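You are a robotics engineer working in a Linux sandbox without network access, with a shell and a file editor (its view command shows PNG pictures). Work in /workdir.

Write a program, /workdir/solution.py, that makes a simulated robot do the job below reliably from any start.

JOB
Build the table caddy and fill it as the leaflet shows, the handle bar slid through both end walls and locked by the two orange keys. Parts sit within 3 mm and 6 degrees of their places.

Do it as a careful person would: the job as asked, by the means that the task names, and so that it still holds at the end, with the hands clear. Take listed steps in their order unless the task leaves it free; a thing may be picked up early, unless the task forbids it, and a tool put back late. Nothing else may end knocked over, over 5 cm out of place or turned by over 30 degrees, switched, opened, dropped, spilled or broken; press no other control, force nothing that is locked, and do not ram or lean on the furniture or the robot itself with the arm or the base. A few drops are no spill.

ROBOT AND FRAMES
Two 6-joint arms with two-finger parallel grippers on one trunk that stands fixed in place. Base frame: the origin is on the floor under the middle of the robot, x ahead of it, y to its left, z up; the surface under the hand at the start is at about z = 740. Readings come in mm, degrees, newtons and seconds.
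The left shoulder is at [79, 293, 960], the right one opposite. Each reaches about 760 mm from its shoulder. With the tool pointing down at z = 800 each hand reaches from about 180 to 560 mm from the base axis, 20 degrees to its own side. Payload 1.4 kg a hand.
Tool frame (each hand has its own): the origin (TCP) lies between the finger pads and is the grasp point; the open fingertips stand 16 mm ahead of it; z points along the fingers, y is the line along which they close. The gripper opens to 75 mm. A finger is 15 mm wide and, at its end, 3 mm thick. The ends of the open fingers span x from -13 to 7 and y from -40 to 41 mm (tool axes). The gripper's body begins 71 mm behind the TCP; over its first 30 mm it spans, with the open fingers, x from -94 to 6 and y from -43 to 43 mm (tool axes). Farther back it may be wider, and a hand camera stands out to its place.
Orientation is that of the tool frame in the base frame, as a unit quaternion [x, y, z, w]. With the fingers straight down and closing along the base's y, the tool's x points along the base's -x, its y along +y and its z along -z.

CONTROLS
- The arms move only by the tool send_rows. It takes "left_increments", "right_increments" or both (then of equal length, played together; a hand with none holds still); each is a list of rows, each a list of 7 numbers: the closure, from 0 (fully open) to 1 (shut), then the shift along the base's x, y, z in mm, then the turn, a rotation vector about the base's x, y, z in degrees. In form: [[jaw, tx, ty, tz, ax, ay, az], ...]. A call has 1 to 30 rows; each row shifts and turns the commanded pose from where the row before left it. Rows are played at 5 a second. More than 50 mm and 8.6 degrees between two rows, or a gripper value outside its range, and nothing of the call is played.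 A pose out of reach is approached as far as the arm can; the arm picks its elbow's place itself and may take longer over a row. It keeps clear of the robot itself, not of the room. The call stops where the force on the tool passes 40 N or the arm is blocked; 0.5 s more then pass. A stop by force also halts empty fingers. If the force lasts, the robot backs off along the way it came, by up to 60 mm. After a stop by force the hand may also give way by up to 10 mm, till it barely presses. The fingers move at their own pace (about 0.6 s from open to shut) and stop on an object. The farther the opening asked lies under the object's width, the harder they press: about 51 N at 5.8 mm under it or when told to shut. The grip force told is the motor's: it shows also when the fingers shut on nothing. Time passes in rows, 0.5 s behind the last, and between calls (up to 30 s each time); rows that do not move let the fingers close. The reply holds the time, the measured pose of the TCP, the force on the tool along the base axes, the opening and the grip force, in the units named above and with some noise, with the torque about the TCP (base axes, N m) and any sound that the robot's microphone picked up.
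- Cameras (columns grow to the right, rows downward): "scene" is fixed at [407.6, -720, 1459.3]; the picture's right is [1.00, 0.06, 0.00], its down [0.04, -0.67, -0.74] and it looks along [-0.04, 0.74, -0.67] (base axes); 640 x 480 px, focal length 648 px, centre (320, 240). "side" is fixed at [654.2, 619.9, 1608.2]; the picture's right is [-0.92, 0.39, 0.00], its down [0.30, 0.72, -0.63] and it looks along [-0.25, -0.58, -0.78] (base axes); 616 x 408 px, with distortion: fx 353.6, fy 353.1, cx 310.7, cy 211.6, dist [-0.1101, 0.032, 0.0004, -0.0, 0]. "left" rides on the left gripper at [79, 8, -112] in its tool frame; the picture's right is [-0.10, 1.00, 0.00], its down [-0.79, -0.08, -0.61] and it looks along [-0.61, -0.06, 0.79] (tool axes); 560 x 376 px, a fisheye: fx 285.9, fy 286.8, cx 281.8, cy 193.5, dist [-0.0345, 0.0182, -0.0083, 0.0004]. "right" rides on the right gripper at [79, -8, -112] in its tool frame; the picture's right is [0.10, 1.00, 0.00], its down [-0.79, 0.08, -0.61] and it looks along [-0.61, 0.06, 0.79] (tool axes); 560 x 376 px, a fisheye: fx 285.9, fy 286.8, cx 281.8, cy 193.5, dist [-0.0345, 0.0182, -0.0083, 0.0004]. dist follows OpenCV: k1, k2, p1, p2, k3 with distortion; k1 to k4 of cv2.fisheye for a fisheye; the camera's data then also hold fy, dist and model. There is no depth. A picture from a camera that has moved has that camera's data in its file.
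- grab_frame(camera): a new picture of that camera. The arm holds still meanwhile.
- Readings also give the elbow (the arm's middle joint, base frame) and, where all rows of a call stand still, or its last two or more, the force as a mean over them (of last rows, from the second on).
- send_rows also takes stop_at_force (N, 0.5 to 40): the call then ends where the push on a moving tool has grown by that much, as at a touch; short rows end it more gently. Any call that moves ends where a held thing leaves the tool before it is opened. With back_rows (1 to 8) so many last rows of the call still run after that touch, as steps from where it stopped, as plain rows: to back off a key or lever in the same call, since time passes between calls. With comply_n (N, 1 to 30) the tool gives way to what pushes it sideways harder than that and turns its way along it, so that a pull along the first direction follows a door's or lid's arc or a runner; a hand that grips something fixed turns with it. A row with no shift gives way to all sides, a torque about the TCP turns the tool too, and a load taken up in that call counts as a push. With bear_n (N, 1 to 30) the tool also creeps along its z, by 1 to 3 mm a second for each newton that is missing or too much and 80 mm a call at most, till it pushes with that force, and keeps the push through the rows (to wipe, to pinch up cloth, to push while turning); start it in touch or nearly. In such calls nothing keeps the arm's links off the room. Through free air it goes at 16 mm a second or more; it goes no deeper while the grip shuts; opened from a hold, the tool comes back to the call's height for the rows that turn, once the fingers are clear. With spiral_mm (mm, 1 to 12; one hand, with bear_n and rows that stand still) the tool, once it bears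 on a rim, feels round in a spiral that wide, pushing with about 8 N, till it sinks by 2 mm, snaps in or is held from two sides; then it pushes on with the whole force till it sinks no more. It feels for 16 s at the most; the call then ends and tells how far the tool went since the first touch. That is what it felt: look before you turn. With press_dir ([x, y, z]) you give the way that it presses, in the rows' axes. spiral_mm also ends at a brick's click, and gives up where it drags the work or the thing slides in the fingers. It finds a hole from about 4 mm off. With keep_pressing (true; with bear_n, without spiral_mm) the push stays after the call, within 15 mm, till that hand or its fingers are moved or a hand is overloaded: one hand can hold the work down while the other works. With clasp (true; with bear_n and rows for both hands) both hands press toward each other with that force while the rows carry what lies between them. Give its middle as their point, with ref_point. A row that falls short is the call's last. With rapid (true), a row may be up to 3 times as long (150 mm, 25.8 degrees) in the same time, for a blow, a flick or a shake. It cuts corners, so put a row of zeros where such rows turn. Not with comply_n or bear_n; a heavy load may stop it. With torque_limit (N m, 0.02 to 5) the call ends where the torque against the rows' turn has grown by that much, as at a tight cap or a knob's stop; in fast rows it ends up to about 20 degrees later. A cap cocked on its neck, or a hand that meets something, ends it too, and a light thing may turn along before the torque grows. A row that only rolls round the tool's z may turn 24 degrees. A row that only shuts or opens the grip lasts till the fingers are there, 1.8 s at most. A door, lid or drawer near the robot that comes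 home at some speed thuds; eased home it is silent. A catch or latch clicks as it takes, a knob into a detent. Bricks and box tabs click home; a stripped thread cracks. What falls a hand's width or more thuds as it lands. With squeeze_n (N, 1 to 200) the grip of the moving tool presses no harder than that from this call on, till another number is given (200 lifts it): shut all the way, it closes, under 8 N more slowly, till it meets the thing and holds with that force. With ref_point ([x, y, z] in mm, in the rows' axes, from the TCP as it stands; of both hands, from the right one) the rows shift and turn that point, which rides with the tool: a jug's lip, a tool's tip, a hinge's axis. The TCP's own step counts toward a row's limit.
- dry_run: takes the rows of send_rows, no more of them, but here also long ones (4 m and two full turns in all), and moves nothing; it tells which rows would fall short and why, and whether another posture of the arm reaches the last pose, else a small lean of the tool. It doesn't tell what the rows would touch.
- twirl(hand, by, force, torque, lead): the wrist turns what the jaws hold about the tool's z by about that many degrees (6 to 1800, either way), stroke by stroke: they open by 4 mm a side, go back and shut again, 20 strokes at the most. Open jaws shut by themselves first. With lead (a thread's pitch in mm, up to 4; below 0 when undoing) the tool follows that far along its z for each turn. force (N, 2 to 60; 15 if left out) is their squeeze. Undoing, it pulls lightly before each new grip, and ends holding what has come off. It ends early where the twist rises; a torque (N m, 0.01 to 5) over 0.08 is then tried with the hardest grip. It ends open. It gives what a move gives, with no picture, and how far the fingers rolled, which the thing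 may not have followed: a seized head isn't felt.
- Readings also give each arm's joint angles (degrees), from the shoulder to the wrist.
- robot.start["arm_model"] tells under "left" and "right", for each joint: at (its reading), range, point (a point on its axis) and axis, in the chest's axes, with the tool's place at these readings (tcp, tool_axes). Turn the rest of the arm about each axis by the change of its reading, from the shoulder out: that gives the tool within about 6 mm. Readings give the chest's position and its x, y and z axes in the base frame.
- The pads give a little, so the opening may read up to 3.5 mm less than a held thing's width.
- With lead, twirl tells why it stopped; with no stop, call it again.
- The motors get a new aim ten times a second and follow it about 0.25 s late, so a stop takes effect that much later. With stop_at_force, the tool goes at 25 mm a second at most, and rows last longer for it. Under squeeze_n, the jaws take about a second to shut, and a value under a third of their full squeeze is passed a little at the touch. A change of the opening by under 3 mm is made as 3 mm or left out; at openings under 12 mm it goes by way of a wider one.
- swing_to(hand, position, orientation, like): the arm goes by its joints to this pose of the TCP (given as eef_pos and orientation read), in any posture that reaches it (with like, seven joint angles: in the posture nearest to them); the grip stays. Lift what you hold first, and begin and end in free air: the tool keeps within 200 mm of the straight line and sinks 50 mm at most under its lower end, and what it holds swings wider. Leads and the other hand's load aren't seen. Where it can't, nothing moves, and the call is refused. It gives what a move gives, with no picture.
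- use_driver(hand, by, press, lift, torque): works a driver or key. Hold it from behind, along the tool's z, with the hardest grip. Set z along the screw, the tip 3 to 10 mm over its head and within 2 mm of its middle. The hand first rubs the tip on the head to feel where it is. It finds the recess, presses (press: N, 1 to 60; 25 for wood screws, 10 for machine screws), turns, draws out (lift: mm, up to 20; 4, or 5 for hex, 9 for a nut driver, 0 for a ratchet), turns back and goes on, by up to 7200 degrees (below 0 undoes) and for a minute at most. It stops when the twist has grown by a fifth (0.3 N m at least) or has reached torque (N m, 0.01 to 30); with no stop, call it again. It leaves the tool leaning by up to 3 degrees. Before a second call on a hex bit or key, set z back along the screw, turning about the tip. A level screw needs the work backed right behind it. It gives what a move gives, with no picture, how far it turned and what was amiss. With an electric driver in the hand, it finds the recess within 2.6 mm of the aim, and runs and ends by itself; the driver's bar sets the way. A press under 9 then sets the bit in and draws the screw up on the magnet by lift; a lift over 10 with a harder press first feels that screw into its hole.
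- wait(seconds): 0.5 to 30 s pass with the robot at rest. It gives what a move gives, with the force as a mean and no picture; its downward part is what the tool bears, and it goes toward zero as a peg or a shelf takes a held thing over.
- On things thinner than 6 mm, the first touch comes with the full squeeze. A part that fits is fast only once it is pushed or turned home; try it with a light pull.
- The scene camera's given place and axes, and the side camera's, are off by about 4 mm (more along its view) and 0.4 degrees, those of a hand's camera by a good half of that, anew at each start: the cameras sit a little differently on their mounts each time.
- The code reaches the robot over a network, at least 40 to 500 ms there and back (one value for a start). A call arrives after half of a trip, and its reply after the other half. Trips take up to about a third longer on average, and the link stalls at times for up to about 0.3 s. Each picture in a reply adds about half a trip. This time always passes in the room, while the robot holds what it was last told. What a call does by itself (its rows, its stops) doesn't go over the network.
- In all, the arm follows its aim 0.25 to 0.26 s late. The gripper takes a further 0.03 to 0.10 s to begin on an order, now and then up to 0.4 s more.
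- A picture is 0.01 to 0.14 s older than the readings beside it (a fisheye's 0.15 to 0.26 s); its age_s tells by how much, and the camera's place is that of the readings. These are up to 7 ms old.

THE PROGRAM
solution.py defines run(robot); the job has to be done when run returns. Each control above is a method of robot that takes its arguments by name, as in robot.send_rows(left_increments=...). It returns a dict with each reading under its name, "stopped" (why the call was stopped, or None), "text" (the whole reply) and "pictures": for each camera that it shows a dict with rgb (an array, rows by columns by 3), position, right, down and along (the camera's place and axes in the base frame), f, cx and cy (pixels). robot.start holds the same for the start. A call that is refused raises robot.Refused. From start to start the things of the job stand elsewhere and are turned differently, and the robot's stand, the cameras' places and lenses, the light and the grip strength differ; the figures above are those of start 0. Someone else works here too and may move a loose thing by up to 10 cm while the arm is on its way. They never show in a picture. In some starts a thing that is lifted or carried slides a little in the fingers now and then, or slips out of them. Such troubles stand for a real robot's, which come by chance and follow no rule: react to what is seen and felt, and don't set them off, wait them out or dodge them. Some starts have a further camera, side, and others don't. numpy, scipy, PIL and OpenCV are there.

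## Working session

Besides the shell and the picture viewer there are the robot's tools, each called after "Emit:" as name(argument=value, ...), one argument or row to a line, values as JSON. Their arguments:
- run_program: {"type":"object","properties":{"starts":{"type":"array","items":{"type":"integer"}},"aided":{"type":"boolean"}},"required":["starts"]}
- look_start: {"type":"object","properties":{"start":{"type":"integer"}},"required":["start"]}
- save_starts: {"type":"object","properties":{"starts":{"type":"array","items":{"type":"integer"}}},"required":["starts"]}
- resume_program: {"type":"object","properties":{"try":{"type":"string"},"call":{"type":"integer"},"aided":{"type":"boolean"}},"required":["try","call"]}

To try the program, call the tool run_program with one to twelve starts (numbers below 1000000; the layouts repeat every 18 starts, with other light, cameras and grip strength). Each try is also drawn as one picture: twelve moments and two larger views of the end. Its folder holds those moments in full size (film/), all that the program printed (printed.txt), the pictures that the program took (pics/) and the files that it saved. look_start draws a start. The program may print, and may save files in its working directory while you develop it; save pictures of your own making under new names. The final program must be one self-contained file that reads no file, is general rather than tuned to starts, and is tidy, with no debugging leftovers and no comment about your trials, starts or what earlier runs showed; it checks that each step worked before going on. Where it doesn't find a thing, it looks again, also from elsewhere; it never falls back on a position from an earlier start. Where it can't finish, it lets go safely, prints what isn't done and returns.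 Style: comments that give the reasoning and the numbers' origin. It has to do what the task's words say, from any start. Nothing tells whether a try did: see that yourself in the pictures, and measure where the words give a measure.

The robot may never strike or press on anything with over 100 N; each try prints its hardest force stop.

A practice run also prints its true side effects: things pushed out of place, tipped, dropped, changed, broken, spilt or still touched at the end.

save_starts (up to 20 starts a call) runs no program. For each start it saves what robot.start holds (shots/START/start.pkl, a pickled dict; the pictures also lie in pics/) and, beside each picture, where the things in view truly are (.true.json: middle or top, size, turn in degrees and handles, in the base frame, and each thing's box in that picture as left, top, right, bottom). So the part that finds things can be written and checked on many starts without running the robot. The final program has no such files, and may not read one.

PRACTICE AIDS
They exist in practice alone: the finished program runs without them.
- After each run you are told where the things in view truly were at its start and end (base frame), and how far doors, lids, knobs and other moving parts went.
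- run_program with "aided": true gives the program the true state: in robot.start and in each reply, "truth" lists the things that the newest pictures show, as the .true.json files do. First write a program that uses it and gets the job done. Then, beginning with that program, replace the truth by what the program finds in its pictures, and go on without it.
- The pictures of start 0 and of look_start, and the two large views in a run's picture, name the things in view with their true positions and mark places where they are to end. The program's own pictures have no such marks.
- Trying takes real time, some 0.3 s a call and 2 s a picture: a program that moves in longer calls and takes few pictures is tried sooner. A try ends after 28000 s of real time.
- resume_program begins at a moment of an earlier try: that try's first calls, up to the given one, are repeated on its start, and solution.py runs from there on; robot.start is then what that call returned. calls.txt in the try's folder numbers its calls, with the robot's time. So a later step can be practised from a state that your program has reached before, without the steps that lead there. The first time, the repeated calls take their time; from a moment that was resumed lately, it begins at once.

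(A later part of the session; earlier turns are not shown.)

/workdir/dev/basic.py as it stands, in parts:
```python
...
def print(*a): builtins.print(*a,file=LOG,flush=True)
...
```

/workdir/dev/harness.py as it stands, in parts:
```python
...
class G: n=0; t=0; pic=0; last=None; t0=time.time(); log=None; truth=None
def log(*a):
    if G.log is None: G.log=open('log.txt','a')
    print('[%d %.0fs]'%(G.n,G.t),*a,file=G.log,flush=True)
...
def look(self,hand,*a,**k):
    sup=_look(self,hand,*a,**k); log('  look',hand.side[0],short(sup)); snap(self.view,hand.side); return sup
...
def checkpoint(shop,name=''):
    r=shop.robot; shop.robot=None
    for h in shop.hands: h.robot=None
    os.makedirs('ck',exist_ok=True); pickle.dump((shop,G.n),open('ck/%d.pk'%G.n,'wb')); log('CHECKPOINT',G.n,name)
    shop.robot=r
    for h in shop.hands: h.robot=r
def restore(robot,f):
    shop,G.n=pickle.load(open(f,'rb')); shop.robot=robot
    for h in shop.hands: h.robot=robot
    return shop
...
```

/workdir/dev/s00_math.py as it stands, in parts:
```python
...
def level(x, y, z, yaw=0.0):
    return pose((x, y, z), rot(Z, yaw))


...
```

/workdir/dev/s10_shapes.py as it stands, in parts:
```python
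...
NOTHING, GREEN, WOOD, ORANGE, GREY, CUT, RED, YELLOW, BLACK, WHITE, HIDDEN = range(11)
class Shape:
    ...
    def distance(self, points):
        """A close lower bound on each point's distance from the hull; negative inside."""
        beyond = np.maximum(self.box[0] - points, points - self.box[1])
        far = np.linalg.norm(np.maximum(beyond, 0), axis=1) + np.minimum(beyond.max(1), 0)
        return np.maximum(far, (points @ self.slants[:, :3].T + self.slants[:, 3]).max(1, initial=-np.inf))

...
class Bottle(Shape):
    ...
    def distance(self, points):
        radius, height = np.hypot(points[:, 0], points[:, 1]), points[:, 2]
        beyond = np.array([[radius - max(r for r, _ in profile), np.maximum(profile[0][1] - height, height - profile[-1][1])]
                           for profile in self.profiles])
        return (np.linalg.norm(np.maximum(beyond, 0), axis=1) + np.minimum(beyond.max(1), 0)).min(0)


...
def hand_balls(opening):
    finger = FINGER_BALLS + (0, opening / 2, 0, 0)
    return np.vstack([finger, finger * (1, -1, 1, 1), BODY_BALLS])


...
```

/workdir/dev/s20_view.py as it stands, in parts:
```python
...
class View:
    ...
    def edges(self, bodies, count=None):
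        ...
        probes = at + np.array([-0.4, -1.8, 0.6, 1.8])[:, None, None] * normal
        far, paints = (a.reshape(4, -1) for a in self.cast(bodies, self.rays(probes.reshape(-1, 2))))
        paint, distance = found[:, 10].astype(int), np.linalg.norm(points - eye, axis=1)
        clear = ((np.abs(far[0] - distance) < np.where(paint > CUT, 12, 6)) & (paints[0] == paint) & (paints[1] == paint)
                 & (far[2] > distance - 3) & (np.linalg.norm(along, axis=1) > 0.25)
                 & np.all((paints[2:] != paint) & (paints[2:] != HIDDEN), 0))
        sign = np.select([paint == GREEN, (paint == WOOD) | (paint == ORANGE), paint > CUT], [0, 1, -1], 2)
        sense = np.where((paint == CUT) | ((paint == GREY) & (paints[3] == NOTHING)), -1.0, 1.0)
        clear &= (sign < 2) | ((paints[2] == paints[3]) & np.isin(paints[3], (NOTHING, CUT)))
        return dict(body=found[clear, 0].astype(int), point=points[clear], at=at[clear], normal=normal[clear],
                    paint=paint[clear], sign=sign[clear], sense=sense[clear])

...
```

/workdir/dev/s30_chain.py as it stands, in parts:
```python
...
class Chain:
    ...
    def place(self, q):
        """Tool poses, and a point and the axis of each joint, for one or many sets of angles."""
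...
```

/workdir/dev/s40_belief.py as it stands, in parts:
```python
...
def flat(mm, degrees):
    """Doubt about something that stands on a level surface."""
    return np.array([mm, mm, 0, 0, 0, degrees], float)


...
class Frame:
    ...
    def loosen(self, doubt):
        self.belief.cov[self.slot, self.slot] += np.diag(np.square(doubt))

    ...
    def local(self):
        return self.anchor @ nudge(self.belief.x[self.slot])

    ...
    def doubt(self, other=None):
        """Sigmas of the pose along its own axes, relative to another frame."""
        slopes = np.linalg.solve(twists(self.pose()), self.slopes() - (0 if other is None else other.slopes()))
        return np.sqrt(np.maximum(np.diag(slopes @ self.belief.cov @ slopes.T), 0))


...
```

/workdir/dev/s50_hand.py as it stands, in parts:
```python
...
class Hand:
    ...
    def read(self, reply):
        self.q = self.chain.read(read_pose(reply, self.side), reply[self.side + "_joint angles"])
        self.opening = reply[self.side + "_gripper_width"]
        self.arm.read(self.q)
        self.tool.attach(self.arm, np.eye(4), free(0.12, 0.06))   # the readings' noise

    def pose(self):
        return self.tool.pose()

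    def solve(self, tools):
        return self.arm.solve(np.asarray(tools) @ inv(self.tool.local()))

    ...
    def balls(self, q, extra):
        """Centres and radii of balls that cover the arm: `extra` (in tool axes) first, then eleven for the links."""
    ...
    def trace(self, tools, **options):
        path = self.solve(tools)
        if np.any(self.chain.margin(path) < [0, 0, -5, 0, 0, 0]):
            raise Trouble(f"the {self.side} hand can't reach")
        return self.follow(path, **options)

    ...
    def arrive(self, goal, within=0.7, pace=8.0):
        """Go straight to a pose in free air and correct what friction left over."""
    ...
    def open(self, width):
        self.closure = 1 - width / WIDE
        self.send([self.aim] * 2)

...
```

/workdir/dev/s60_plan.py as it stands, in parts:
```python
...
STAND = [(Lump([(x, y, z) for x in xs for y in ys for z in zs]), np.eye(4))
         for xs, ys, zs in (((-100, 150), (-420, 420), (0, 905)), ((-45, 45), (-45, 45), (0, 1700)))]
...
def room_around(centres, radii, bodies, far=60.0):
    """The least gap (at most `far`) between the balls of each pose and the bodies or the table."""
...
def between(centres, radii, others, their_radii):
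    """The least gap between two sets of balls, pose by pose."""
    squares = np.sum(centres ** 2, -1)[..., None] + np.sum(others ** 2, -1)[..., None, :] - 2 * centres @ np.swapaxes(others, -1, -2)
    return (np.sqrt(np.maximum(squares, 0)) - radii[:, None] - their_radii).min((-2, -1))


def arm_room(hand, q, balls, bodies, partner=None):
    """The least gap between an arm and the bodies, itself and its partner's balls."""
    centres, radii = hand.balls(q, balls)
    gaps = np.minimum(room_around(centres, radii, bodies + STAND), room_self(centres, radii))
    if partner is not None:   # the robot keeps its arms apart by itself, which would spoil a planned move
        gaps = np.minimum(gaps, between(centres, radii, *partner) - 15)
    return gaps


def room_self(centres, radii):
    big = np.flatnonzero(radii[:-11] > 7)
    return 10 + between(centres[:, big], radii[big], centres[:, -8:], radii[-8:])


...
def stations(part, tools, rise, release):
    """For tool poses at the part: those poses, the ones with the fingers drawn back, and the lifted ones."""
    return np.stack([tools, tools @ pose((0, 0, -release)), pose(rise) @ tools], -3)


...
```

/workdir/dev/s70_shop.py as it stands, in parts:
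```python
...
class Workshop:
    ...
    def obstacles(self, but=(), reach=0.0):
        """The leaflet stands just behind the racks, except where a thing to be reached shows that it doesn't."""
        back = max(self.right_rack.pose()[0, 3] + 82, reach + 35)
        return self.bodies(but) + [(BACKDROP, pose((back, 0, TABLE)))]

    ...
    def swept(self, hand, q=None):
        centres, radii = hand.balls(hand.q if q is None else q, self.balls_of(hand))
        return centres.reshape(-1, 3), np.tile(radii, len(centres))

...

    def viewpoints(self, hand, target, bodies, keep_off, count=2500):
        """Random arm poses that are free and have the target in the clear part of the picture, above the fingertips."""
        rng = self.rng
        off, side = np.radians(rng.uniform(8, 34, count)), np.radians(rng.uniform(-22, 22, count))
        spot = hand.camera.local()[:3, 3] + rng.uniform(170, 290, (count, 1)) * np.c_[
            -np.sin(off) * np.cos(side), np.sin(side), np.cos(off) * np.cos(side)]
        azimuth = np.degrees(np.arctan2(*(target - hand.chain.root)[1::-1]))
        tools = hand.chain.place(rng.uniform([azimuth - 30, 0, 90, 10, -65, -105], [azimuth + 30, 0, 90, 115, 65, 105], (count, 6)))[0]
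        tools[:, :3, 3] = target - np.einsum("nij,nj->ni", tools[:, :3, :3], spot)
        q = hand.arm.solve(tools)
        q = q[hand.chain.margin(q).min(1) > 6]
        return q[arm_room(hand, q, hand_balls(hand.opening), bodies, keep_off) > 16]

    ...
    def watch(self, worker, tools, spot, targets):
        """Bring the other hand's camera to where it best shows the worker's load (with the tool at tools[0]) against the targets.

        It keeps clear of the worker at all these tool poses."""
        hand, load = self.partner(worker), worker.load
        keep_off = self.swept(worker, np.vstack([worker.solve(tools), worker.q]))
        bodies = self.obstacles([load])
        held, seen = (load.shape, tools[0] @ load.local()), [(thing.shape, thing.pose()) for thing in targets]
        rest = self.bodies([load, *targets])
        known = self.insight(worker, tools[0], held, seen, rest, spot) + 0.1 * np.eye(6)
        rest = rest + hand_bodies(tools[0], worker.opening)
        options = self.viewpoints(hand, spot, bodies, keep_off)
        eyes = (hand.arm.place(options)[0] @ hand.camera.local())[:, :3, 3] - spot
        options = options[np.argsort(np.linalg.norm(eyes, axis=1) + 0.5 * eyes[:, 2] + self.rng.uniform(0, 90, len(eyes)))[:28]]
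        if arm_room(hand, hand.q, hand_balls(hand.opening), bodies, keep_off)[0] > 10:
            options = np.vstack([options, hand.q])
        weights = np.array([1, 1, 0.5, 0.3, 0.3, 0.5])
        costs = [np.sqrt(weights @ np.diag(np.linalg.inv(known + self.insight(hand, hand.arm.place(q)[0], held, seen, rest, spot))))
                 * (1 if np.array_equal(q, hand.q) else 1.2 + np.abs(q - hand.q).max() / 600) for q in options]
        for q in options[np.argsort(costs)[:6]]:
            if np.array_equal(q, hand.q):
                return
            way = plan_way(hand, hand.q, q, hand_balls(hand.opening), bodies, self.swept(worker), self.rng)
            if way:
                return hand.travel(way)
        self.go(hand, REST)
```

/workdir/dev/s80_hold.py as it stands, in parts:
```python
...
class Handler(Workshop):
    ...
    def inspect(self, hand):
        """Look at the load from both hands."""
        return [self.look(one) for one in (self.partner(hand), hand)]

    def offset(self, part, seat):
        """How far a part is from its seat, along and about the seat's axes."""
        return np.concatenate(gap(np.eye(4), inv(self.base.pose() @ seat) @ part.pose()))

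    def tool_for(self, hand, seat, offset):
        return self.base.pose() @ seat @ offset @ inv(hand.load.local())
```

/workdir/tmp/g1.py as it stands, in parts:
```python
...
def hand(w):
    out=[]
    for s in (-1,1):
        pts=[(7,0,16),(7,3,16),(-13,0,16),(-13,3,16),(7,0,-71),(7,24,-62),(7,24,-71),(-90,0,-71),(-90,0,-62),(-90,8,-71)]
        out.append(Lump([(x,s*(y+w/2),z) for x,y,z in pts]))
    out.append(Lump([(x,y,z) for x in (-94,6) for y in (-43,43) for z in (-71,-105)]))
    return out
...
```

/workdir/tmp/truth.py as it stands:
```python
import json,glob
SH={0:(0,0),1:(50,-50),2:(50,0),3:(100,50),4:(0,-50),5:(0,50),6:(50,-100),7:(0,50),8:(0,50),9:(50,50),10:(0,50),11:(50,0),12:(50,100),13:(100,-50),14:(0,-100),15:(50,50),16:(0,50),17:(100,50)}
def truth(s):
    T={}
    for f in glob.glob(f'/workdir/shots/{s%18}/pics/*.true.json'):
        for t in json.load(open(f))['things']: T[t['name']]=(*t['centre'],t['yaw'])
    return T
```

Emit:
run_program(
  starts=[4],
)

```text
start 4: the program ran to its end; ended at 81 s after 47 calls; force stops 0; side effects: cd side0 is still touched; picture: runs/016_start4/film.png
truly, at the start (base frame, mm): caddy base middle [339.0, 6.0, 746.0], turned 180.0 degrees; side wall middle [425.0, 200.0, 778.0], turned -90.0 degrees; side wall middle [515.0, 200.0, 778.0], turned -90.0 degrees; tabbed divider middle [470.0, 200.0, 778.0], turned -90.0 degrees; cross divider middle [425.0, -205.0, 770.0], turned -90.0 degrees; end wall middle [470.0, -205.0, 815.0], turned -90.0 degrees; end wall middle [515.0, -205.0, 815.0], turned -90.0 degrees; handle bar middle [325.0, -180.0, 758.0], turned -90.0 degrees; orange key middle [363.0, -345.0, 770.0], turned -90.0 degrees; orange key middle [407.0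, -345.0, 770.0], turned -90.0 degrees; salt shaker middle [255.0, 154.0, 780.0], turned 157.0 degrees; pepper shaker middle [354.0, 388.0, 780.0], turned 112.0 degrees; sauce bottle middle [256.0, 274.0, 791.0], turned 112.0 degrees; mustard bottle middle [429.0, 376.0, 791.0], turned -60.0 degrees; leaflet middle [723.0, 84.0, 873.0], turned -96.0 degrees
truly, at the end (base frame, mm): caddy base middle [339.0, 6.0, 746.0], turned 180.0 degrees; side wall middle [338.0, -50.0, 785.0], turned -1.0 degrees; side wall middle [515.0, 200.0, 778.0], turned -90.0 degrees; tabbed divider middle [470.0, 200.0, 778.0], turned -90.0 degrees; cross divider middle [425.0, -205.0, 770.0], turned -90.0 degrees; end wall middle [470.0, -205.0, 815.0], turned -90.0 degrees; end wall middle [515.0, -205.0, 815.0], turned -90.0 degrees; handle bar middle [325.0, -180.0, 758.0], turned -90.0 degrees; orange key middle [363.0, -345.0, 770.0], turned -90.0 degrees; orange key middle [407.0, -345.0, 770.0], turned -90.0 degrees; salt shaker middle [255.0, 154.0, 780.0], turned 157.0 degrees; pepper shaker middle [354.0, 388.0, 780.0], turned 112.0 degrees; sauce bottle middle [256.0, 274.0, 791.0], turned 112.0 degrees; mustard bottle middle [429.0, 376.0, 791.0], turned -60.0 degrees; leaflet middle [723.0, 84.0, 873.0], turned -96.0 degrees; red letter v middle [365.0, -590.0, 783.0], turned -90.0 degrees
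```

```bash
cd /workdir; tail -n +7 runs/016_start4/log.txt | cut -c1-220; ls runs/016_start4/ov
```

```text
[18 30s] CHECKPOINT 18 survey
[18 30s] left [[-0.99  0.    0.14 -1.39]
 [ 0.    1.    0.    0.  ]
 [-0.14  0.   -0.99 30.9 ]
 [ 0.    0.    0.    1.  ]]
[21 37s]   look l leftra:56 base:73 sidewa:100 tabbed:82 sidewa:66 saltsh:67 sauceb:36
[26 45s]   look l leftra:51 base:90 sidewa:19 tabbed:81 sidewa:73 saltsh:80 sauceb:16
[28 50s] width 5.4
[33 63s]   look r leftra:86 rightr:100 keyblo:95 base:71 sidewa:61 tabbed:78 crossd:89 endwal:54 endwal:71 saltsh:42 pepper:81 sauceb:72 mustar:70 handle:90 key:97 key:100
[35 65s]   look l leftra:99 rightr:100 keyblo:100 base:89 sidewa:0 tabbed:84 sidewa:84 crossd:83 endwal:75 handle:95 key:95 key:98
[35 65s] off [ 1.51  0.96 20.15 -0.1   0.14 -0.14] sd [0.47 0.29 0.58 0.31 0.42 0.21] inhand [-0.28 -0.1   0.72] [ 0.31  0.11 -0.09]
[40 72s]   look r leftra:94 rightr:100 keyblo:95 base:76 sidewa:61 tabbed:76 crossd:87 endwal:56 endwal:73 saltsh:37 pepper:86 sauceb:71 mustar:75 handle:86 key:100 key:100
[42 74s]   look l leftra:95 rightr:100 keyblo:100 base:92 sidewa:0 tabbed:89 sidewa:81 crossd:85 endwal:74 handle:95 key:93 key:96
[42 74s] off [-0.28 -0.53 13.71 -0.08  0.03 -0.17] sd [0.39 0.29 0.51 0.27 0.32 0.17] inhand [-0.16 -0.04  0.1 ] [ 0.13 -0.04  0.04]
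[45 78s]   look r leftra:98 rightr:98 keyblo:96 base:74 sidewa:61 tabbed:83 crossd:84 endwal:56 endwal:70 saltsh:52 pepper:90 sauceb:69 mustar:75 handle:83 key:100 key:100
[47 80s]   look l leftra:98 rightr:100 keyblo:100 base:91 tabbed:92 sidewa:83 crossd:81 endwal:67 handle:92 key:91 key:98
[47 80s] off [-0.62 -0.15 12.33  0.04  0.08 -0.17] sd [0.36 0.28 0.49 0.24 0.28 0.15] inhand [-0.   -0.01 -0.04] [ 0.   -0.07  0.01]
[47 80s] CHECKPOINT 47 hover
[47 80s] [[-1. -0.  0.  0.]
 [ 0. -1.  0. 56.]
 [ 0.  0.  1.  0.]
 [ 0.  0.  0.  1.]]
[47 80s] real 80 s
003.png
006.png
009.png
012.png
015.png
018.png
021.png
026.png
033.png
035.png
040.png
042.png
045.png
047.png
```

```bash
cd /workdir; cat tmp/mont.py; python tmp/mont.py tmp/a.png 2 0.7 runs/016_start4/ov/{021,026,045,047}.png
```

```text
import sys
from PIL import Image
out=sys.argv[1]; n=int(sys.argv[2]); sc=float(sys.argv[3]); fs=sys.argv[4:]
ims=[Image.open(f).convert('RGB') for f in fs]
w=max(i.size[0] for i in ims); h=max(i.size[1] for i in ims)
w=int(w*sc);h=int(h*sc)
M=Image.new('RGB',(w*n,h*((len(ims)+n-1)//n)))
for j,i in enumerate(ims): M.paste(i.resize((int(i.size[0]*sc),int(i.size[1]*sc)),Image.LANCZOS),(w*(j%n),h*(j//n)))
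M.save(out)
```

View /workdir/tmp/a.png

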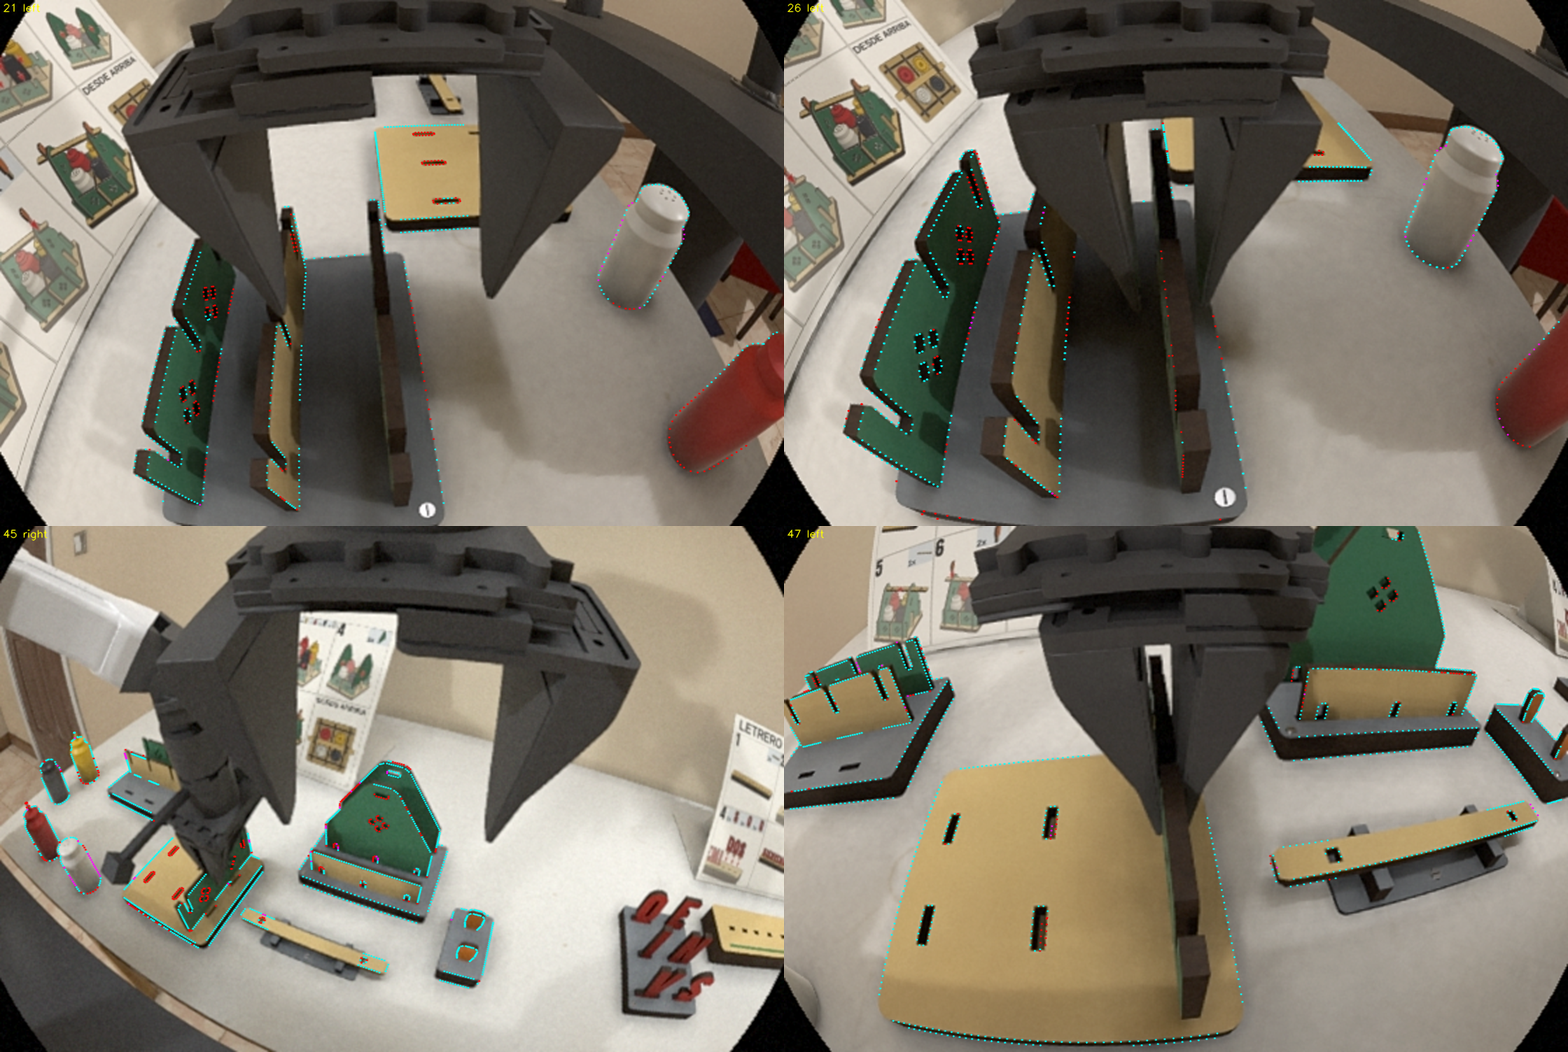

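```bash
cd /workdir; export OMP_NUM_THREADS=1; python - <<'E'
f='/workdir/dev/s20_view.py'; s=open(f).read()
s=s.replace('''        clear &= (sign < 2) | ((paints[2] == paints[3]) & np.isin(paints[3], (NOTHING, CUT)))''','''        clear &= (sign < 2) | ((paints[2] == paints[3]) & (np.isin(paints[3], (NOTHING, CUT)) | ((paints[3] == WOOD) & (paint == CUT))))''')
open(f,'w').write(s)
E
cat > tmp/t1.py <<'E'
import sys; sys.path.insert(0,'dev')
from harness import *
w=restore(None,'runs/016_start4/ck/47.pk'); L,R=w.hands; part=L.load; seat=level(0,56,0,180); spot=(w.base.pose()@seat)[:3,3]
tools=stations(part,w.tool_for(L,seat,np.eye(4)),21*Z,part.standoff)[::-1]
ko=w.swept(L,np.vstack([L.solve(tools),L.q])); B=w.obstacles([part])
t=time.time(); o=w.viewpoints(R,spot,B,ko); print(len(o),time.time()-t); 
o=w.viewpoints(R,spot,[],None); print(len(o)); print(np.percentile(arm_room(R,o,hand_balls(75),B,None),[10,50,90]),np.percentile(arm_room(R,o,hand_balls(75),[],ko),[10,50,90,99]))
E
python tmp/t1.py
```

```text
0 1.0661790370941162
0Traceback (most recent call last):
  File "/workdir/tmp/t1.py", line 7, in <module>
    o=w.viewpoints(R,spot,[],None); print(len(o)); print(np.percentile(arm_room(R,o,hand_balls(75),B,None),[10,50,90]),np.percentile(arm_room(R,o,hand_balls(75),[],ko),[10,50,90,99]))
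                                                         ~~~~~~~~~~~~~^^^^^^^^^^^^^^^^^^^^^^^^^^^^^^^^^^^^^^^^^^^^^^^^
    return _quantile_unchecked(
        a, q, axis, out, overwrite_input, method, keepdims, weights)
    return _ureduce(a,
                    func=_quantile_ureduce_func,
    ...<5 lines>...
                    overwrite_input=overwrite_input,
                    method=method)
    r = func(a, **kwargs)
    result = _quantile(arr,
                       quantiles=q,
    ...<2 lines>...
                       out=out,
                       weights=wgt)
    slices_having_nans = np.isnan(arr[-1, ...])
                                  ~~~^^^^^^^^^
IndexError: index -1 is out of bounds for axis 0 with size 0
```

```bash
cd /workdir; export OMP_NUM_THREADS=1; python - <<'E'
f='/workdir/dev/s60_plan.py'; s=open(f).read()
s=s.replace('''    return 10 + between(centres[:, big], radii[big], centres[:, -8:], radii[-8:])''','''    return 50 + 5 * between(centres[:, big], radii[big], centres[:, -8:], radii[-8:])   # its own links need no room to spare''')
open(f,'w').write(s)
E
python tmp/t1.py; cat >> tmp/t1.py <<'E'
R.travel=lambda way: print('way',np.array(way),(R.arm.place(way[-1])[0]@R.camera.local())[:3,3]-spot)
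for i in range(4):
    t=time.time(); w.watch(L,tools,spot,[w.base]); print(time.time()-t)
E
python tmp/t1.py
```

```text
0 1.034383773803711
0
0 0.3623034954071045
0Traceback (most recent call last):
  File "/workdir/tmp/t1.py", line 7, in <module>
    o=w.viewpoints(R,spot,[],None); print(len(o)); print(np.percentile(arm_room(R,o,hand_balls(75),B,None),[10,50,90]),np.percentile(arm_room(R,o,hand_balls(75),[],ko),[10,50,90,99]))
                                                         ~~~~~~~~~~~~~^^^^^^^^^^^^^^^^^^^^^^^^^^^^^^^^^^^^^^^^^^^^^^^^
    return _quantile_unchecked(
        a, q, axis, out, overwrite_input, method, keepdims, weights)
    return _ureduce(a,
                    func=_quantile_ureduce_func,
    ...<5 lines>...
                    overwrite_input=overwrite_input,
                    method=method)
    r = func(a, **kwargs)
    result = _quantile(arr,
                       quantiles=q,
    ...<2 lines>...
                       out=out,
                       weights=wgt)
    slices_having_nans = np.isnan(arr[-1, ...])
                                  ~~~^^^^^^^^^
IndexError: index -1 is out of bounds for axis 0 with size 0
Traceback (most recent call last):
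  File "/workdir/tmp/t1.py", line 7, in <module>
    o=w.viewpoints(R,spot,[],None); print(len(o)); print(np.percentile(arm_room(R,o,hand_balls(75),B,None),[10,50,90]),np.percentile(arm_room(R,o,hand_balls(75),[],ko),[10,50,90,99]))
                                                         ~~~~~~~~~~~~~^^^^^^^^^^^^^^^^^^^^^^^^^^^^^^^^^^^^^^^^^^^^^^^^
IndexError: index -1 is out of bounds for axis 0 with size 0
```

```bash
cd /workdir; export OMP_NUM_THREADS=1; python - <<'E'
import sys; sys.path.insert(0,'dev')
from harness import *
import s70_shop
w=restore(None,'runs/016_start4/ck/47.pk'); L,R=w.hands; spot=(w.base.pose()@level(0,56,0))[:3,3]
def ar(hand,q,balls,bodies,ko):
    c,r=hand.balls(q,balls); print(len(q),np.percentile(room_around(c,r,[]),[10,50,90]),np.percentile(room_around(c,r,STAND),[10,50,90]),np.percentile(room_self(c,r),[10,50,90])); 
    big = np.flatnonzero(r[:-11] > 7); d=np.linalg.norm(c[0,big,None]-c[0,-8:],axis=2)-r[big,None]-r[-8:]; print(d.min(0),r[-11:])
    print(np.array([s.distance(c[0])-r for s,_ in STAND]).min(0)[-12:],c[0,-2:])
    return np.zeros(len(q))
s70_shop.arm_room=ar
w.viewpoints(R,spot,[],None)
E
```

```text
1540 [-21.11  45.82  60.  ] [-64.01  12.36  12.53] [353.34 457.29 549.5 ]
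[ 71.98 109.13 158.53 182.43 189.96 191.66 209.88 239.58] [42. 44. 44. 42. 42. 42. 66. 40. 40. 40. 40.]
[218.11 216.28 265.33 228.29 226.17 237.02 261.24 214.21 191.15 130.61  71.57  12.53] [[ 118.43 -285.04 1016.57]
 [  89.49 -290.76  957.53]]
```

```bash
cd /workdir; export OMP_NUM_THREADS=1; python - <<'E'
f='/workdir/dev/s60_plan.py'; s=open(f).read()
s=s.replace('''room_around(centres, radii, bodies + STAND), room_self''','''room_around(centres[:, :-1], radii[:-1], bodies + STAND), room_self''')
open(f,'w').write(s)
E
python tmp/t1.py
```

```text
18 1.1393992900848389
767
[-5.4  34.45 60.  ] [-78.8  -49.99  -9.26  25.73]
way [[  0.78   8.3  139.33  17.47 -40.98  59.45]] [-142.07 -131.77  187.32]
0.8783652782440186
way [[ -8.    16.25 139.9    9.04 -56.22  44.24]] [-150.67 -172.64  165.93]
0.9214811325073242
way [[  2.96   7.85 130.92  27.52 -71.26 -22.72]] [-125.38 -209.6   109.71]
1.4192841053009033
way [[  5.29 -13.13 110.32  67.03 -16.36   3.54]
 [  3.92   7.76 130.23  21.78 -41.59   8.64]] [-133.01 -198.03  136.05]
0.8585269451141357
```

```bash
cd /workdir; export OMP_NUM_THREADS=1; python - <<'E'
f='/workdir/dev/s70_shop.py'; s=open(f).read()
s=s.replace('count=2500','count=5000').replace('rng.uniform(170, 290, (count, 1))','rng.uniform(180, 340, (count, 1))').replace('rng.uniform(8, 34, count)','rng.uniform(6, 45, count)').replace('rng.uniform(-22, 22, count)','rng.uniform(-30, 30, count)')
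s=s.replace('''        return q[arm_room(hand, q, hand_balls(hand.opening), bodies, keep_off) > 16]''','''        big = keep_off[1] > 20
        q = q[arm_room(hand, q, BODY_BALLS[-4:-2], [], (keep_off[0][big], keep_off[1][big])) > 12]   # a quick first sieve
        return q[arm_room(hand, q, hand_balls(hand.opening), bodies, keep_off) > 12]''')
s=s.replace('''keep_off)[0] > 10:''','''keep_off)[0] > 7:''')
open(f,'w').write(s)
E
sed -i '/^o=w.viewpoints(R,spot,\[\],None)/d' tmp/t1.py; python tmp/t1.py
cat > solution.py <<'E'
import sys; sys.path.insert(0,'/workdir/dev')
from harness import *
@main
def run(robot):
    w=restore(robot,'/workdir/runs/016_start4/ck/47.pk'); h=w.hands[0]; part=h.load; seat=level(0,56,0,180)
    log(list(robot.start.keys()))
    tools=stations(part,w.tool_for(h,seat,np.eye(4)),21*Z,part.standoff)[::-1]
    w.watch(h,tools,(w.base.pose()@seat)[:3,3],[w.base])
    def see():
        w.base.loosen(flat(.5,.3)); b0=w.base.pose(); w.inspect(h); log('off',w.offset(part,seat),'sd',part.doubt(w.base),'base moved',*gap(b0,w.base.pose()))
    see(); checkpoint(w)
    for k in range(8):
        h.arrive(w.tool_for(h,seat,level(0,0,13)),0.7); log('before',w.offset(part,seat))
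        h.trace([w.tool_for(h,seat,level(0,0,z)) for z in (11,9,7,5)],pressed=True); o=w.offset(part,seat); log('LANDED',o,G.last['left_contact_force'])
        if o[2]<7.5 or k%3==2: see()
E
```

```text
93 0.39446568489074707
way [[  6.32 -11.08 114.53  63.3  -12.09  35.25]
 [ 14.46   7.06 130.89  28.81 -15.24  59.44]] [-137.34  -97.25  166.47]
0.7734582424163818
way [[  3.32 -11.72 100.71  78.11 -12.77  15.48]
 [ -0.7   24.91 114.7   39.21 -40.32  43.73]] [ -76.15 -154.03  187.65]
0.766024112701416
way [[  5.71  11.96 115.46  32.79 -21.74   9.44]] [ -81.63 -201.21  158.89]
0.7258293628692627
way [[  9.21 -17.95 100.33  82.34  -6.85  13.24]
 [ 10.66  12.31 141.65  18.01 -33.81  70.59]] [-157.82  -97.76  173.19]
0.9691460132598877
```

Emit:
resume_program(
  try="runs/016_start4",
  call=47,
)

```text
start 4: the program ran to its end; ended at 162 s after 63 calls; force stops 0; side effects: cd side0 is still touched; picture: runs/017_start4/film.png
truly, at the start (base frame, mm): caddy base middle [339.0, 6.0, 746.0], turned 180.0 degrees; side wall middle [425.0, 200.0, 778.0], turned -90.0 degrees; side wall middle [515.0, 200.0, 778.0], turned -90.0 degrees; tabbed divider middle [470.0, 200.0, 778.0], turned -90.0 degrees; cross divider middle [425.0, -205.0, 770.0], turned -90.0 degrees; end wall middle [470.0, -205.0, 815.0], turned -90.0 degrees; end wall middle [515.0, -205.0, 815.0], turned -90.0 degrees; handle bar middle [325.0, -180.0, 758.0], turned -90.0 degrees; orange key middle [363.0, -345.0, 770.0], turned -90.0 degrees; orange key middle [407.0, -345.0, 770.0], turned -90.0 degrees; salt shaker middle [255.0, 154.0, 780.0], turned 157.0 degrees; pepper shaker middle [354.0, 388.0, 780.0], turned 112.0 degrees; sauce bottle middle [256.0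, 274.0, 791.0], turned 112.0 degrees; mustard bottle middle [429.0, 376.0, 791.0], turned -60.0 degrees; leaflet middle [723.0, 84.0, 873.0], turned -96.0 degrees
truly, at the end (base frame, mm): caddy base middle [339.0, 6.0, 746.0], turned 180.0 degrees; side wall middle [338.0, -50.0, 778.0], turned 0.0 degrees; side wall middle [515.0, 200.0, 778.0], turned -90.0 degrees; tabbed divider middle [470.0, 200.0, 778.0], turned -90.0 degrees; cross divider middle [425.0, -205.0, 770.0], turned -90.0 degrees; end wall middle [470.0, -205.0, 815.0], turned -90.0 degrees; end wall middle [515.0, -205.0, 815.0], turned -90.0 degrees; handle bar middle [325.0, -180.0, 758.0], turned -90.0 degrees; orange key middle [363.0, -345.0, 770.0], turned -90.0 degrees; orange key middle [407.0, -345.0, 770.0], turned -90.0 degrees; salt shaker middle [255.0, 154.0, 780.0], turned 157.0 degrees; pepper shaker middle [354.0, 388.0, 780.0], turned 112.0 degrees; sauce bottle middle [256.0, 274.0, 791.0], turned 112.0 degrees; mustard bottle middle [429.0, 376.0, 791.0], turned -60.0 degrees; leaflet middle [723.0, 84.0, 873.0], turned -96.0 degrees
```

```bash
cd /workdir; d=$(ls -d runs/* | tail -1); echo $d; grep -v "  look" $d/log.txt | cut -c1-220; grep "look" $d/log.txt | head -2; ls $d/ov; head -3 $d/calls.txt
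```

```text
runs/017_start4
[47 0s] ['stopped', 'text', 't', 'left_eef_pos', 'left_orientation', 'left_contact_force', 'left_moment', 'left_gripper_width', 'left_finger_force', 'left_joint angles', 'left_elbow', 'right_eef_pos', 'right_orientation'
[52 89s] off [-0.65 -0.14 12.29  0.36 -0.13 -0.26] sd [0.15 0.14 0.18 0.13 0.12 0.1 ] base moved [ 0.04 -0.1   0.  ] [0.   0.   0.06]
[52 89s] CHECKPOINT 52 
[54 93s] before [ 0.09  0.37 12.57  0.03 -0.13 -0.03]
[55 94s] LANDED [ 0.02  0.13  6.68  0.07 -0.06  0.07] [0.1, -0.1, 2.8]
[59 98s] off [-0.34 -0.33  6.78  0.17 -0.12 -0.1 ] sd [0.13 0.13 0.15 0.1  0.1  0.09] base moved [-0.08 -0.07  0.  ] [ 0.    0.   -0.01]
[60 100s] before [ 0.04  0.21 12.85 -0.01  0.07  0.03]
[61 102s] LANDED [ 0.82  0.52  5.62 -0.09  0.14  0.23] [-0.2, -0.6, 1.2]
[65 106s] off [ 0.31 -0.03  5.5  -0.02  0.06  0.09] sd [0.12 0.12 0.14 0.09 0.09 0.08] base moved [-0.04  0.03  0.  ] [0.   0.   0.02]
[68 110s] before [ 0.55 -0.35 13.99  0.02  0.    0.  ]
[69 112s] LANDED [ 0.04 -0.07  4.87 -0.05 -0.01  0.06] [-0.2, -0.6, -0.2]
[73 115s] off [ 0.3  -0.    4.35 -0.07  0.02  0.12] sd [0.11 0.11 0.13 0.08 0.08 0.08] base moved [-0.03  0.04  0.  ] [0.   0.   0.04]
[76 120s] before [-0.39  0.52 13.89 -0.02 -0.09 -0.04]
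[77 122s] LANDED [-0.45 -0.49  5.82  0.02  0.03 -0.01] [-1.7, 2.4, 0.2]
[81 125s] off [ 0.15 -0.08  5.64 -0.    0.08  0.01] sd [0.11 0.11 0.12 0.07 0.07 0.08] base moved [-0.02  0.01  0.  ] [0.   0.   0.11]
[83 129s] before [ 0.16  0.35 12.41  0.04  0.05  0.02]
[84 131s] LANDED [-0.51 -0.65  6.99 -0.08 -0.14 -0.06] [-0.3, 0.6, 0.7]
[88 134s] off [-0.36 -0.24  6.81 -0.08 -0.1  -0.16] sd [0.1  0.1  0.11 0.07 0.07 0.07] base moved [ 0.03 -0.23  0.  ] [0.   0.   0.09]
[90 138s] before [ 0.13  0.08 12.86  0.01 -0.04 -0.09]
[91 140s] LANDED [-0.41 -0.7   7.33 -0.07  0.06  0.03] [0.7, 0.4, 0.8]
[95 143s] off [-0.43 -0.32  7.03  0.06  0.02 -0.01] sd [0.1  0.1  0.11 0.06 0.06 0.07] base moved [ 0.   -0.03  0.  ] [ 0.  0. -0.]
[98 147s] before [ 0.23 -0.73 13.86 -0.04 -0.07 -0.04]
[99 149s] LANDED [-0.24  0.11  7.01 -0.08  0.04 -0.01] [0.4, 1.4, 3.2]
[103 153s] off [-0.43 -0.28  6.9  -0.09 -0.03 -0.07] sd [0.1  0.1  0.1  0.06 0.06 0.07] base moved [-0.12 -0.17  0.  ] [0.   0.   0.06]
[105 156s] before [ 0.17  0.12 12.58 -0.04  0.01  0.09]
[106 158s] LANDED [-0.45 -0.41  6.47  0.16  0.02 -0.15] [1.2, 0.0, 2.2]
[110 161s] off [-0.15 -0.08  6.26  0.15  0.07 -0.01] sd [0.1  0.09 0.1  0.06 0.06 0.07] base moved [-0.02 -0.08  0.  ] [0.   0.   0.01]
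[110 161s] real 181 s
[50 87s]   look r leftra:95 rightr:100 base:94 sidewa:88 crossd:91 endwal:84 endwal:86 saltsh:63 pepper:98 sauceb:67 mustar:61 handle:90
[52 89s]   look l leftra:93 rightr:100 keyblo:100 base:90 sidewa:68 tabbed:92 sidewa:84 crossd:83 endwal:67 handle:93 key:90 key:96
050.png
052.png
057.png
059.png
063.png
065.png
071.png
073.png
079.png
081.png
086.png
088.png
093.png
095.png
101.png
103.png
108.png
110.png
1 3.4 s send_rows
2 4.7 s wait
3 5.0 s grab_frame
```

```bash
cd /workdir; cat > solution.py <<'E'
import sys; sys.path.insert(0,'/workdir/dev')
from harness import *
@main
def run(robot):
    w=restore(robot,'/workdir/runs/016_start4/ck/47.pk'); h=w.hands[0]; part=h.load; seat=level(0,56,0,180)
    tools=stations(part,w.tool_for(h,seat,np.eye(4)),21*Z,part.standoff)[::-1]
    w.watch(h,tools,(w.base.pose()@seat)[:3,3],[w.base])
    def see():
        w.base.loosen(flat(.5,.3)); b0=w.base.pose(); w.inspect(h); log('   off',w.offset(part,seat),'base moved',gap(b0,w.base.pose())[0][:2])
    see()
    for dx,dy in [(0,.8),(0,-.8),(0,1.2),(0,-1.2),(0,1.6),(0,-1.6),(0,2.2),(0,-2.2),(1.5,0),(-1.5,0),(0,1),(0,-1),(0,.6),(0,-.6)]:
        h.arrive(w.tool_for(h,seat,level(dx,dy,13)),0.9)
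        h.trace([w.tool_for(h,seat,level(dx,dy,z)) for z in (11,9,7,5,3)],pressed=True); o=w.offset(part,seat); log('LANDED',dx,dy,o,G.last['left_contact_force'])
        w.base.loosen(flat(.5,.3)); b0=w.base.pose(); w.look(h); log('   off',w.offset(part,seat),'base moved',gap(b0,w.base.pose())[0][:2])
E
```

```text
(no output)
```

Emit:
resume_program(
  try="runs/016_start4",
  call=47,
)

```text
start 4: the program ran to its end; ended at 181 s after 71 calls; force stops 0; side effects: cd side0 is still touched; picture: runs/018_start4/film.png
truly, at the start (base frame, mm): caddy base middle [339.0, 6.0, 746.0], turned 180.0 degrees; side wall middle [425.0, 200.0, 778.0], turned -90.0 degrees; side wall middle [515.0, 200.0, 778.0], turned -90.0 degrees; tabbed divider middle [470.0, 200.0, 778.0], turned -90.0 degrees; cross divider middle [425.0, -205.0, 770.0], turned -90.0 degrees; end wall middle [470.0, -205.0, 815.0], turned -90.0 degrees; end wall middle [515.0, -205.0, 815.0], turned -90.0 degrees; handle bar middle [325.0, -180.0, 758.0], turned -90.0 degrees; orange key middle [363.0, -345.0, 770.0], turned -90.0 degrees; orange key middle [407.0, -345.0, 770.0], turned -90.0 degrees; salt shaker middle [255.0, 154.0, 780.0], turned 157.0 degrees; pepper shaker middle [354.0, 388.0, 780.0], turned 112.0 degrees; sauce bottle middle [256.0, 274.0, 791.0], turned 112.0 degrees; mustard bottle middle [429.0, 376.0, 791.0], turned -60.0 degrees; leaflet middle [723.0, 84.0, 873.0], turned -96.0 degrees
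truly, at the end (base frame, mm): caddy base middle [338.0, 6.0, 746.0], turned 180.0 degrees; side wall middle [338.0, -50.0, 776.0], turned 0.0 degrees; side wall middle [515.0, 200.0, 778.0], turned -90.0 degrees; tabbed divider middle [470.0, 200.0, 778.0], turned -90.0 degrees; cross divider middle [425.0, -205.0, 770.0], turned -90.0 degrees; end wall middle [470.0, -205.0, 815.0], turned -90.0 degrees; end wall middle [515.0, -205.0, 815.0], turned -90.0 degrees; handle bar middle [325.0, -180.0, 758.0], turned -90.0 degrees; orange key middle [363.0, -345.0, 770.0], turned -90.0 degrees; orange key middle [407.0, -345.0, 770.0], turned -90.0 degrees; salt shaker middle [255.0, 154.0, 780.0], turned 157.0 degrees; pepper shaker middle [354.0, 388.0, 780.0], turned 112.0 degrees; sauce bottle middle [256.0, 274.0, 791.0], turned 112.0 degrees; mustard bottle middle [429.0, 376.0, 791.0], turned -60.0 degrees; leaflet middle [723.0, 84.0, 873.0], turned -96.0 degrees
```

```bash
cd /workdir; d=$(ls -d runs/* | tail -1); echo $d; grep -v "  look" $d/log.txt | cut -c1-220; python - <<E
import glob,cv2,numpy as np
f=sorted(glob.glob('$d/ov/*.png')); cv2.imwrite('tmp/a.png',np.hstack([cv2.imread(x)[150:,250:900] for x in f[:2]]))
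E
```

```text
runs/018_start4
[52 89s]    off [-0.66 -0.09 12.25  0.39 -0.06 -0.23] base moved [-0.   -0.13]
[56 96s] LANDED 0 0.8 [ 0.65  0.73  3.69  0.08 -0.04  0.04] [0.5, -0.3, 1.3]
[58 97s]    off [-0.06 -0.19  3.81  0.04  0.02 -0.05] base moved [-0.01  0.13]
[62 104s] LANDED 0 -0.8 [-0.12 -1.58  7.42 -0.26  0.05 -0.  ] [1.4, -0.9, 8.0]
[64 105s]    off [ 0.86 -0.95  8.16 -0.3   0.01  0.03] base moved [-0.07 -0.23]
[66 110s] LANDED 0 1.2 [ 0.14  1.41  7.13 -0.14 -0.09  0.08] [-1.7, 2.3, 7.9]
[68 111s]    off [-0.16  0.84  8.13 -0.22 -0.07  0.09] base moved [0.04 0.03]
[72 118s] LANDED 0 -1.2 [ 0.2  -1.22  4.55 -0.02  0.01  0.06] [-0.8, 0.0, 1.4]
[74 119s]    off [ 0.27 -0.19  4.14  0.09 -0.01 -0.09] base moved [ 0.26 -0.3 ]
[76 123s] LANDED 0 1.6 [-0.06  0.6   4.72 -0.15 -0.05 -0.04] [-0.2, 1.3, 0.7]
[78 125s]    off [-0.13  0.01  4.48 -0.09 -0.05 -0.04] base moved [-0.4   0.43]
[80 129s] LANDED 0 -1.6 [ 0.43 -1.92  7.41  0.    0.06  0.09] [-1.0, 2.6, 7.7]
[82 130s]    off [ 0.68 -1.55  8.2  -0.04  0.02  0.06] base moved [-0.09 -0.43]
[85 136s] LANDED 0 2.2 [-1.45  1.95  7.53  0.13 -0.02 -0.03] [-0.9, 1.6, 8.6]
[87 137s]    off [-1.6   1.46  8.17 -0.02  0.04 -0.05] base moved [ 0.09 -0.01]
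[89 142s] LANDED 0 -2.2 [ 0.31 -1.32  7.85 -0.03  0.11  0.02] [0.8, 0.0, 8.6]
[91 143s]    off [ 0.42 -1.52  8.19 -0.01  0.02 -0.13] base moved [-0.05 -0.  ]
[93 147s] LANDED 1.5 0 [ 1.76 -0.77  7.74  0.08 -0.02  0.05] [0.3, 0.0, 9.8]
[95 148s]    off [ 0.88 -1.76  8.2  -0.05  0.06 -0.08] base moved [-0.02  0.01]
[97 153s] LANDED -1.5 0 [-1.81  1.45  7.76  0.2   0.13  0.03] [1.4, 0.4, 9.6]
[99 154s]    off [-1.36  1.77  8.2   0.22  0.08  0.04] base moved [ 0.04 -0.03]
[102 159s] LANDED 0 1 [-0.78  0.7   7.89  0.15  0.06 -0.1 ] [-1.0, 0.3, 8.5]
[104 161s]    off [-0.65  1.01  8.2   0.17  0.11  0.04] base moved [-0.03  0.01]
[106 165s] LANDED 0 -1 [-0.38 -0.74  4.65  0.07  0.09  0.01] [-1.7, 2.5, 0.6]
[108 166s]    off [-0.06 -0.16  4.01  0.17  0.12 -0.03] base moved [-0.14  0.03]
[110 171s] LANDED 0 0.6 [0.52 0.56 5.02 0.03 0.11 0.06] [-0.5, 0.3, 0.6]
[112 172s]    off [-0.12 -0.17  4.37  0.06  0.11 -0.1 ] base moved [-0.22  0.14]
[116 179s] LANDED 0 -0.6 [ 0.49  0.04  4.87 -0.17 -0.15  0.12] [-0.9, 1.1, 1.6]
[118 180s]    off [ 0.01 -0.07  4.21 -0.16 -0.11  0.01] base moved [-0.05 -0.13]
[118 180s] real 135 s
```

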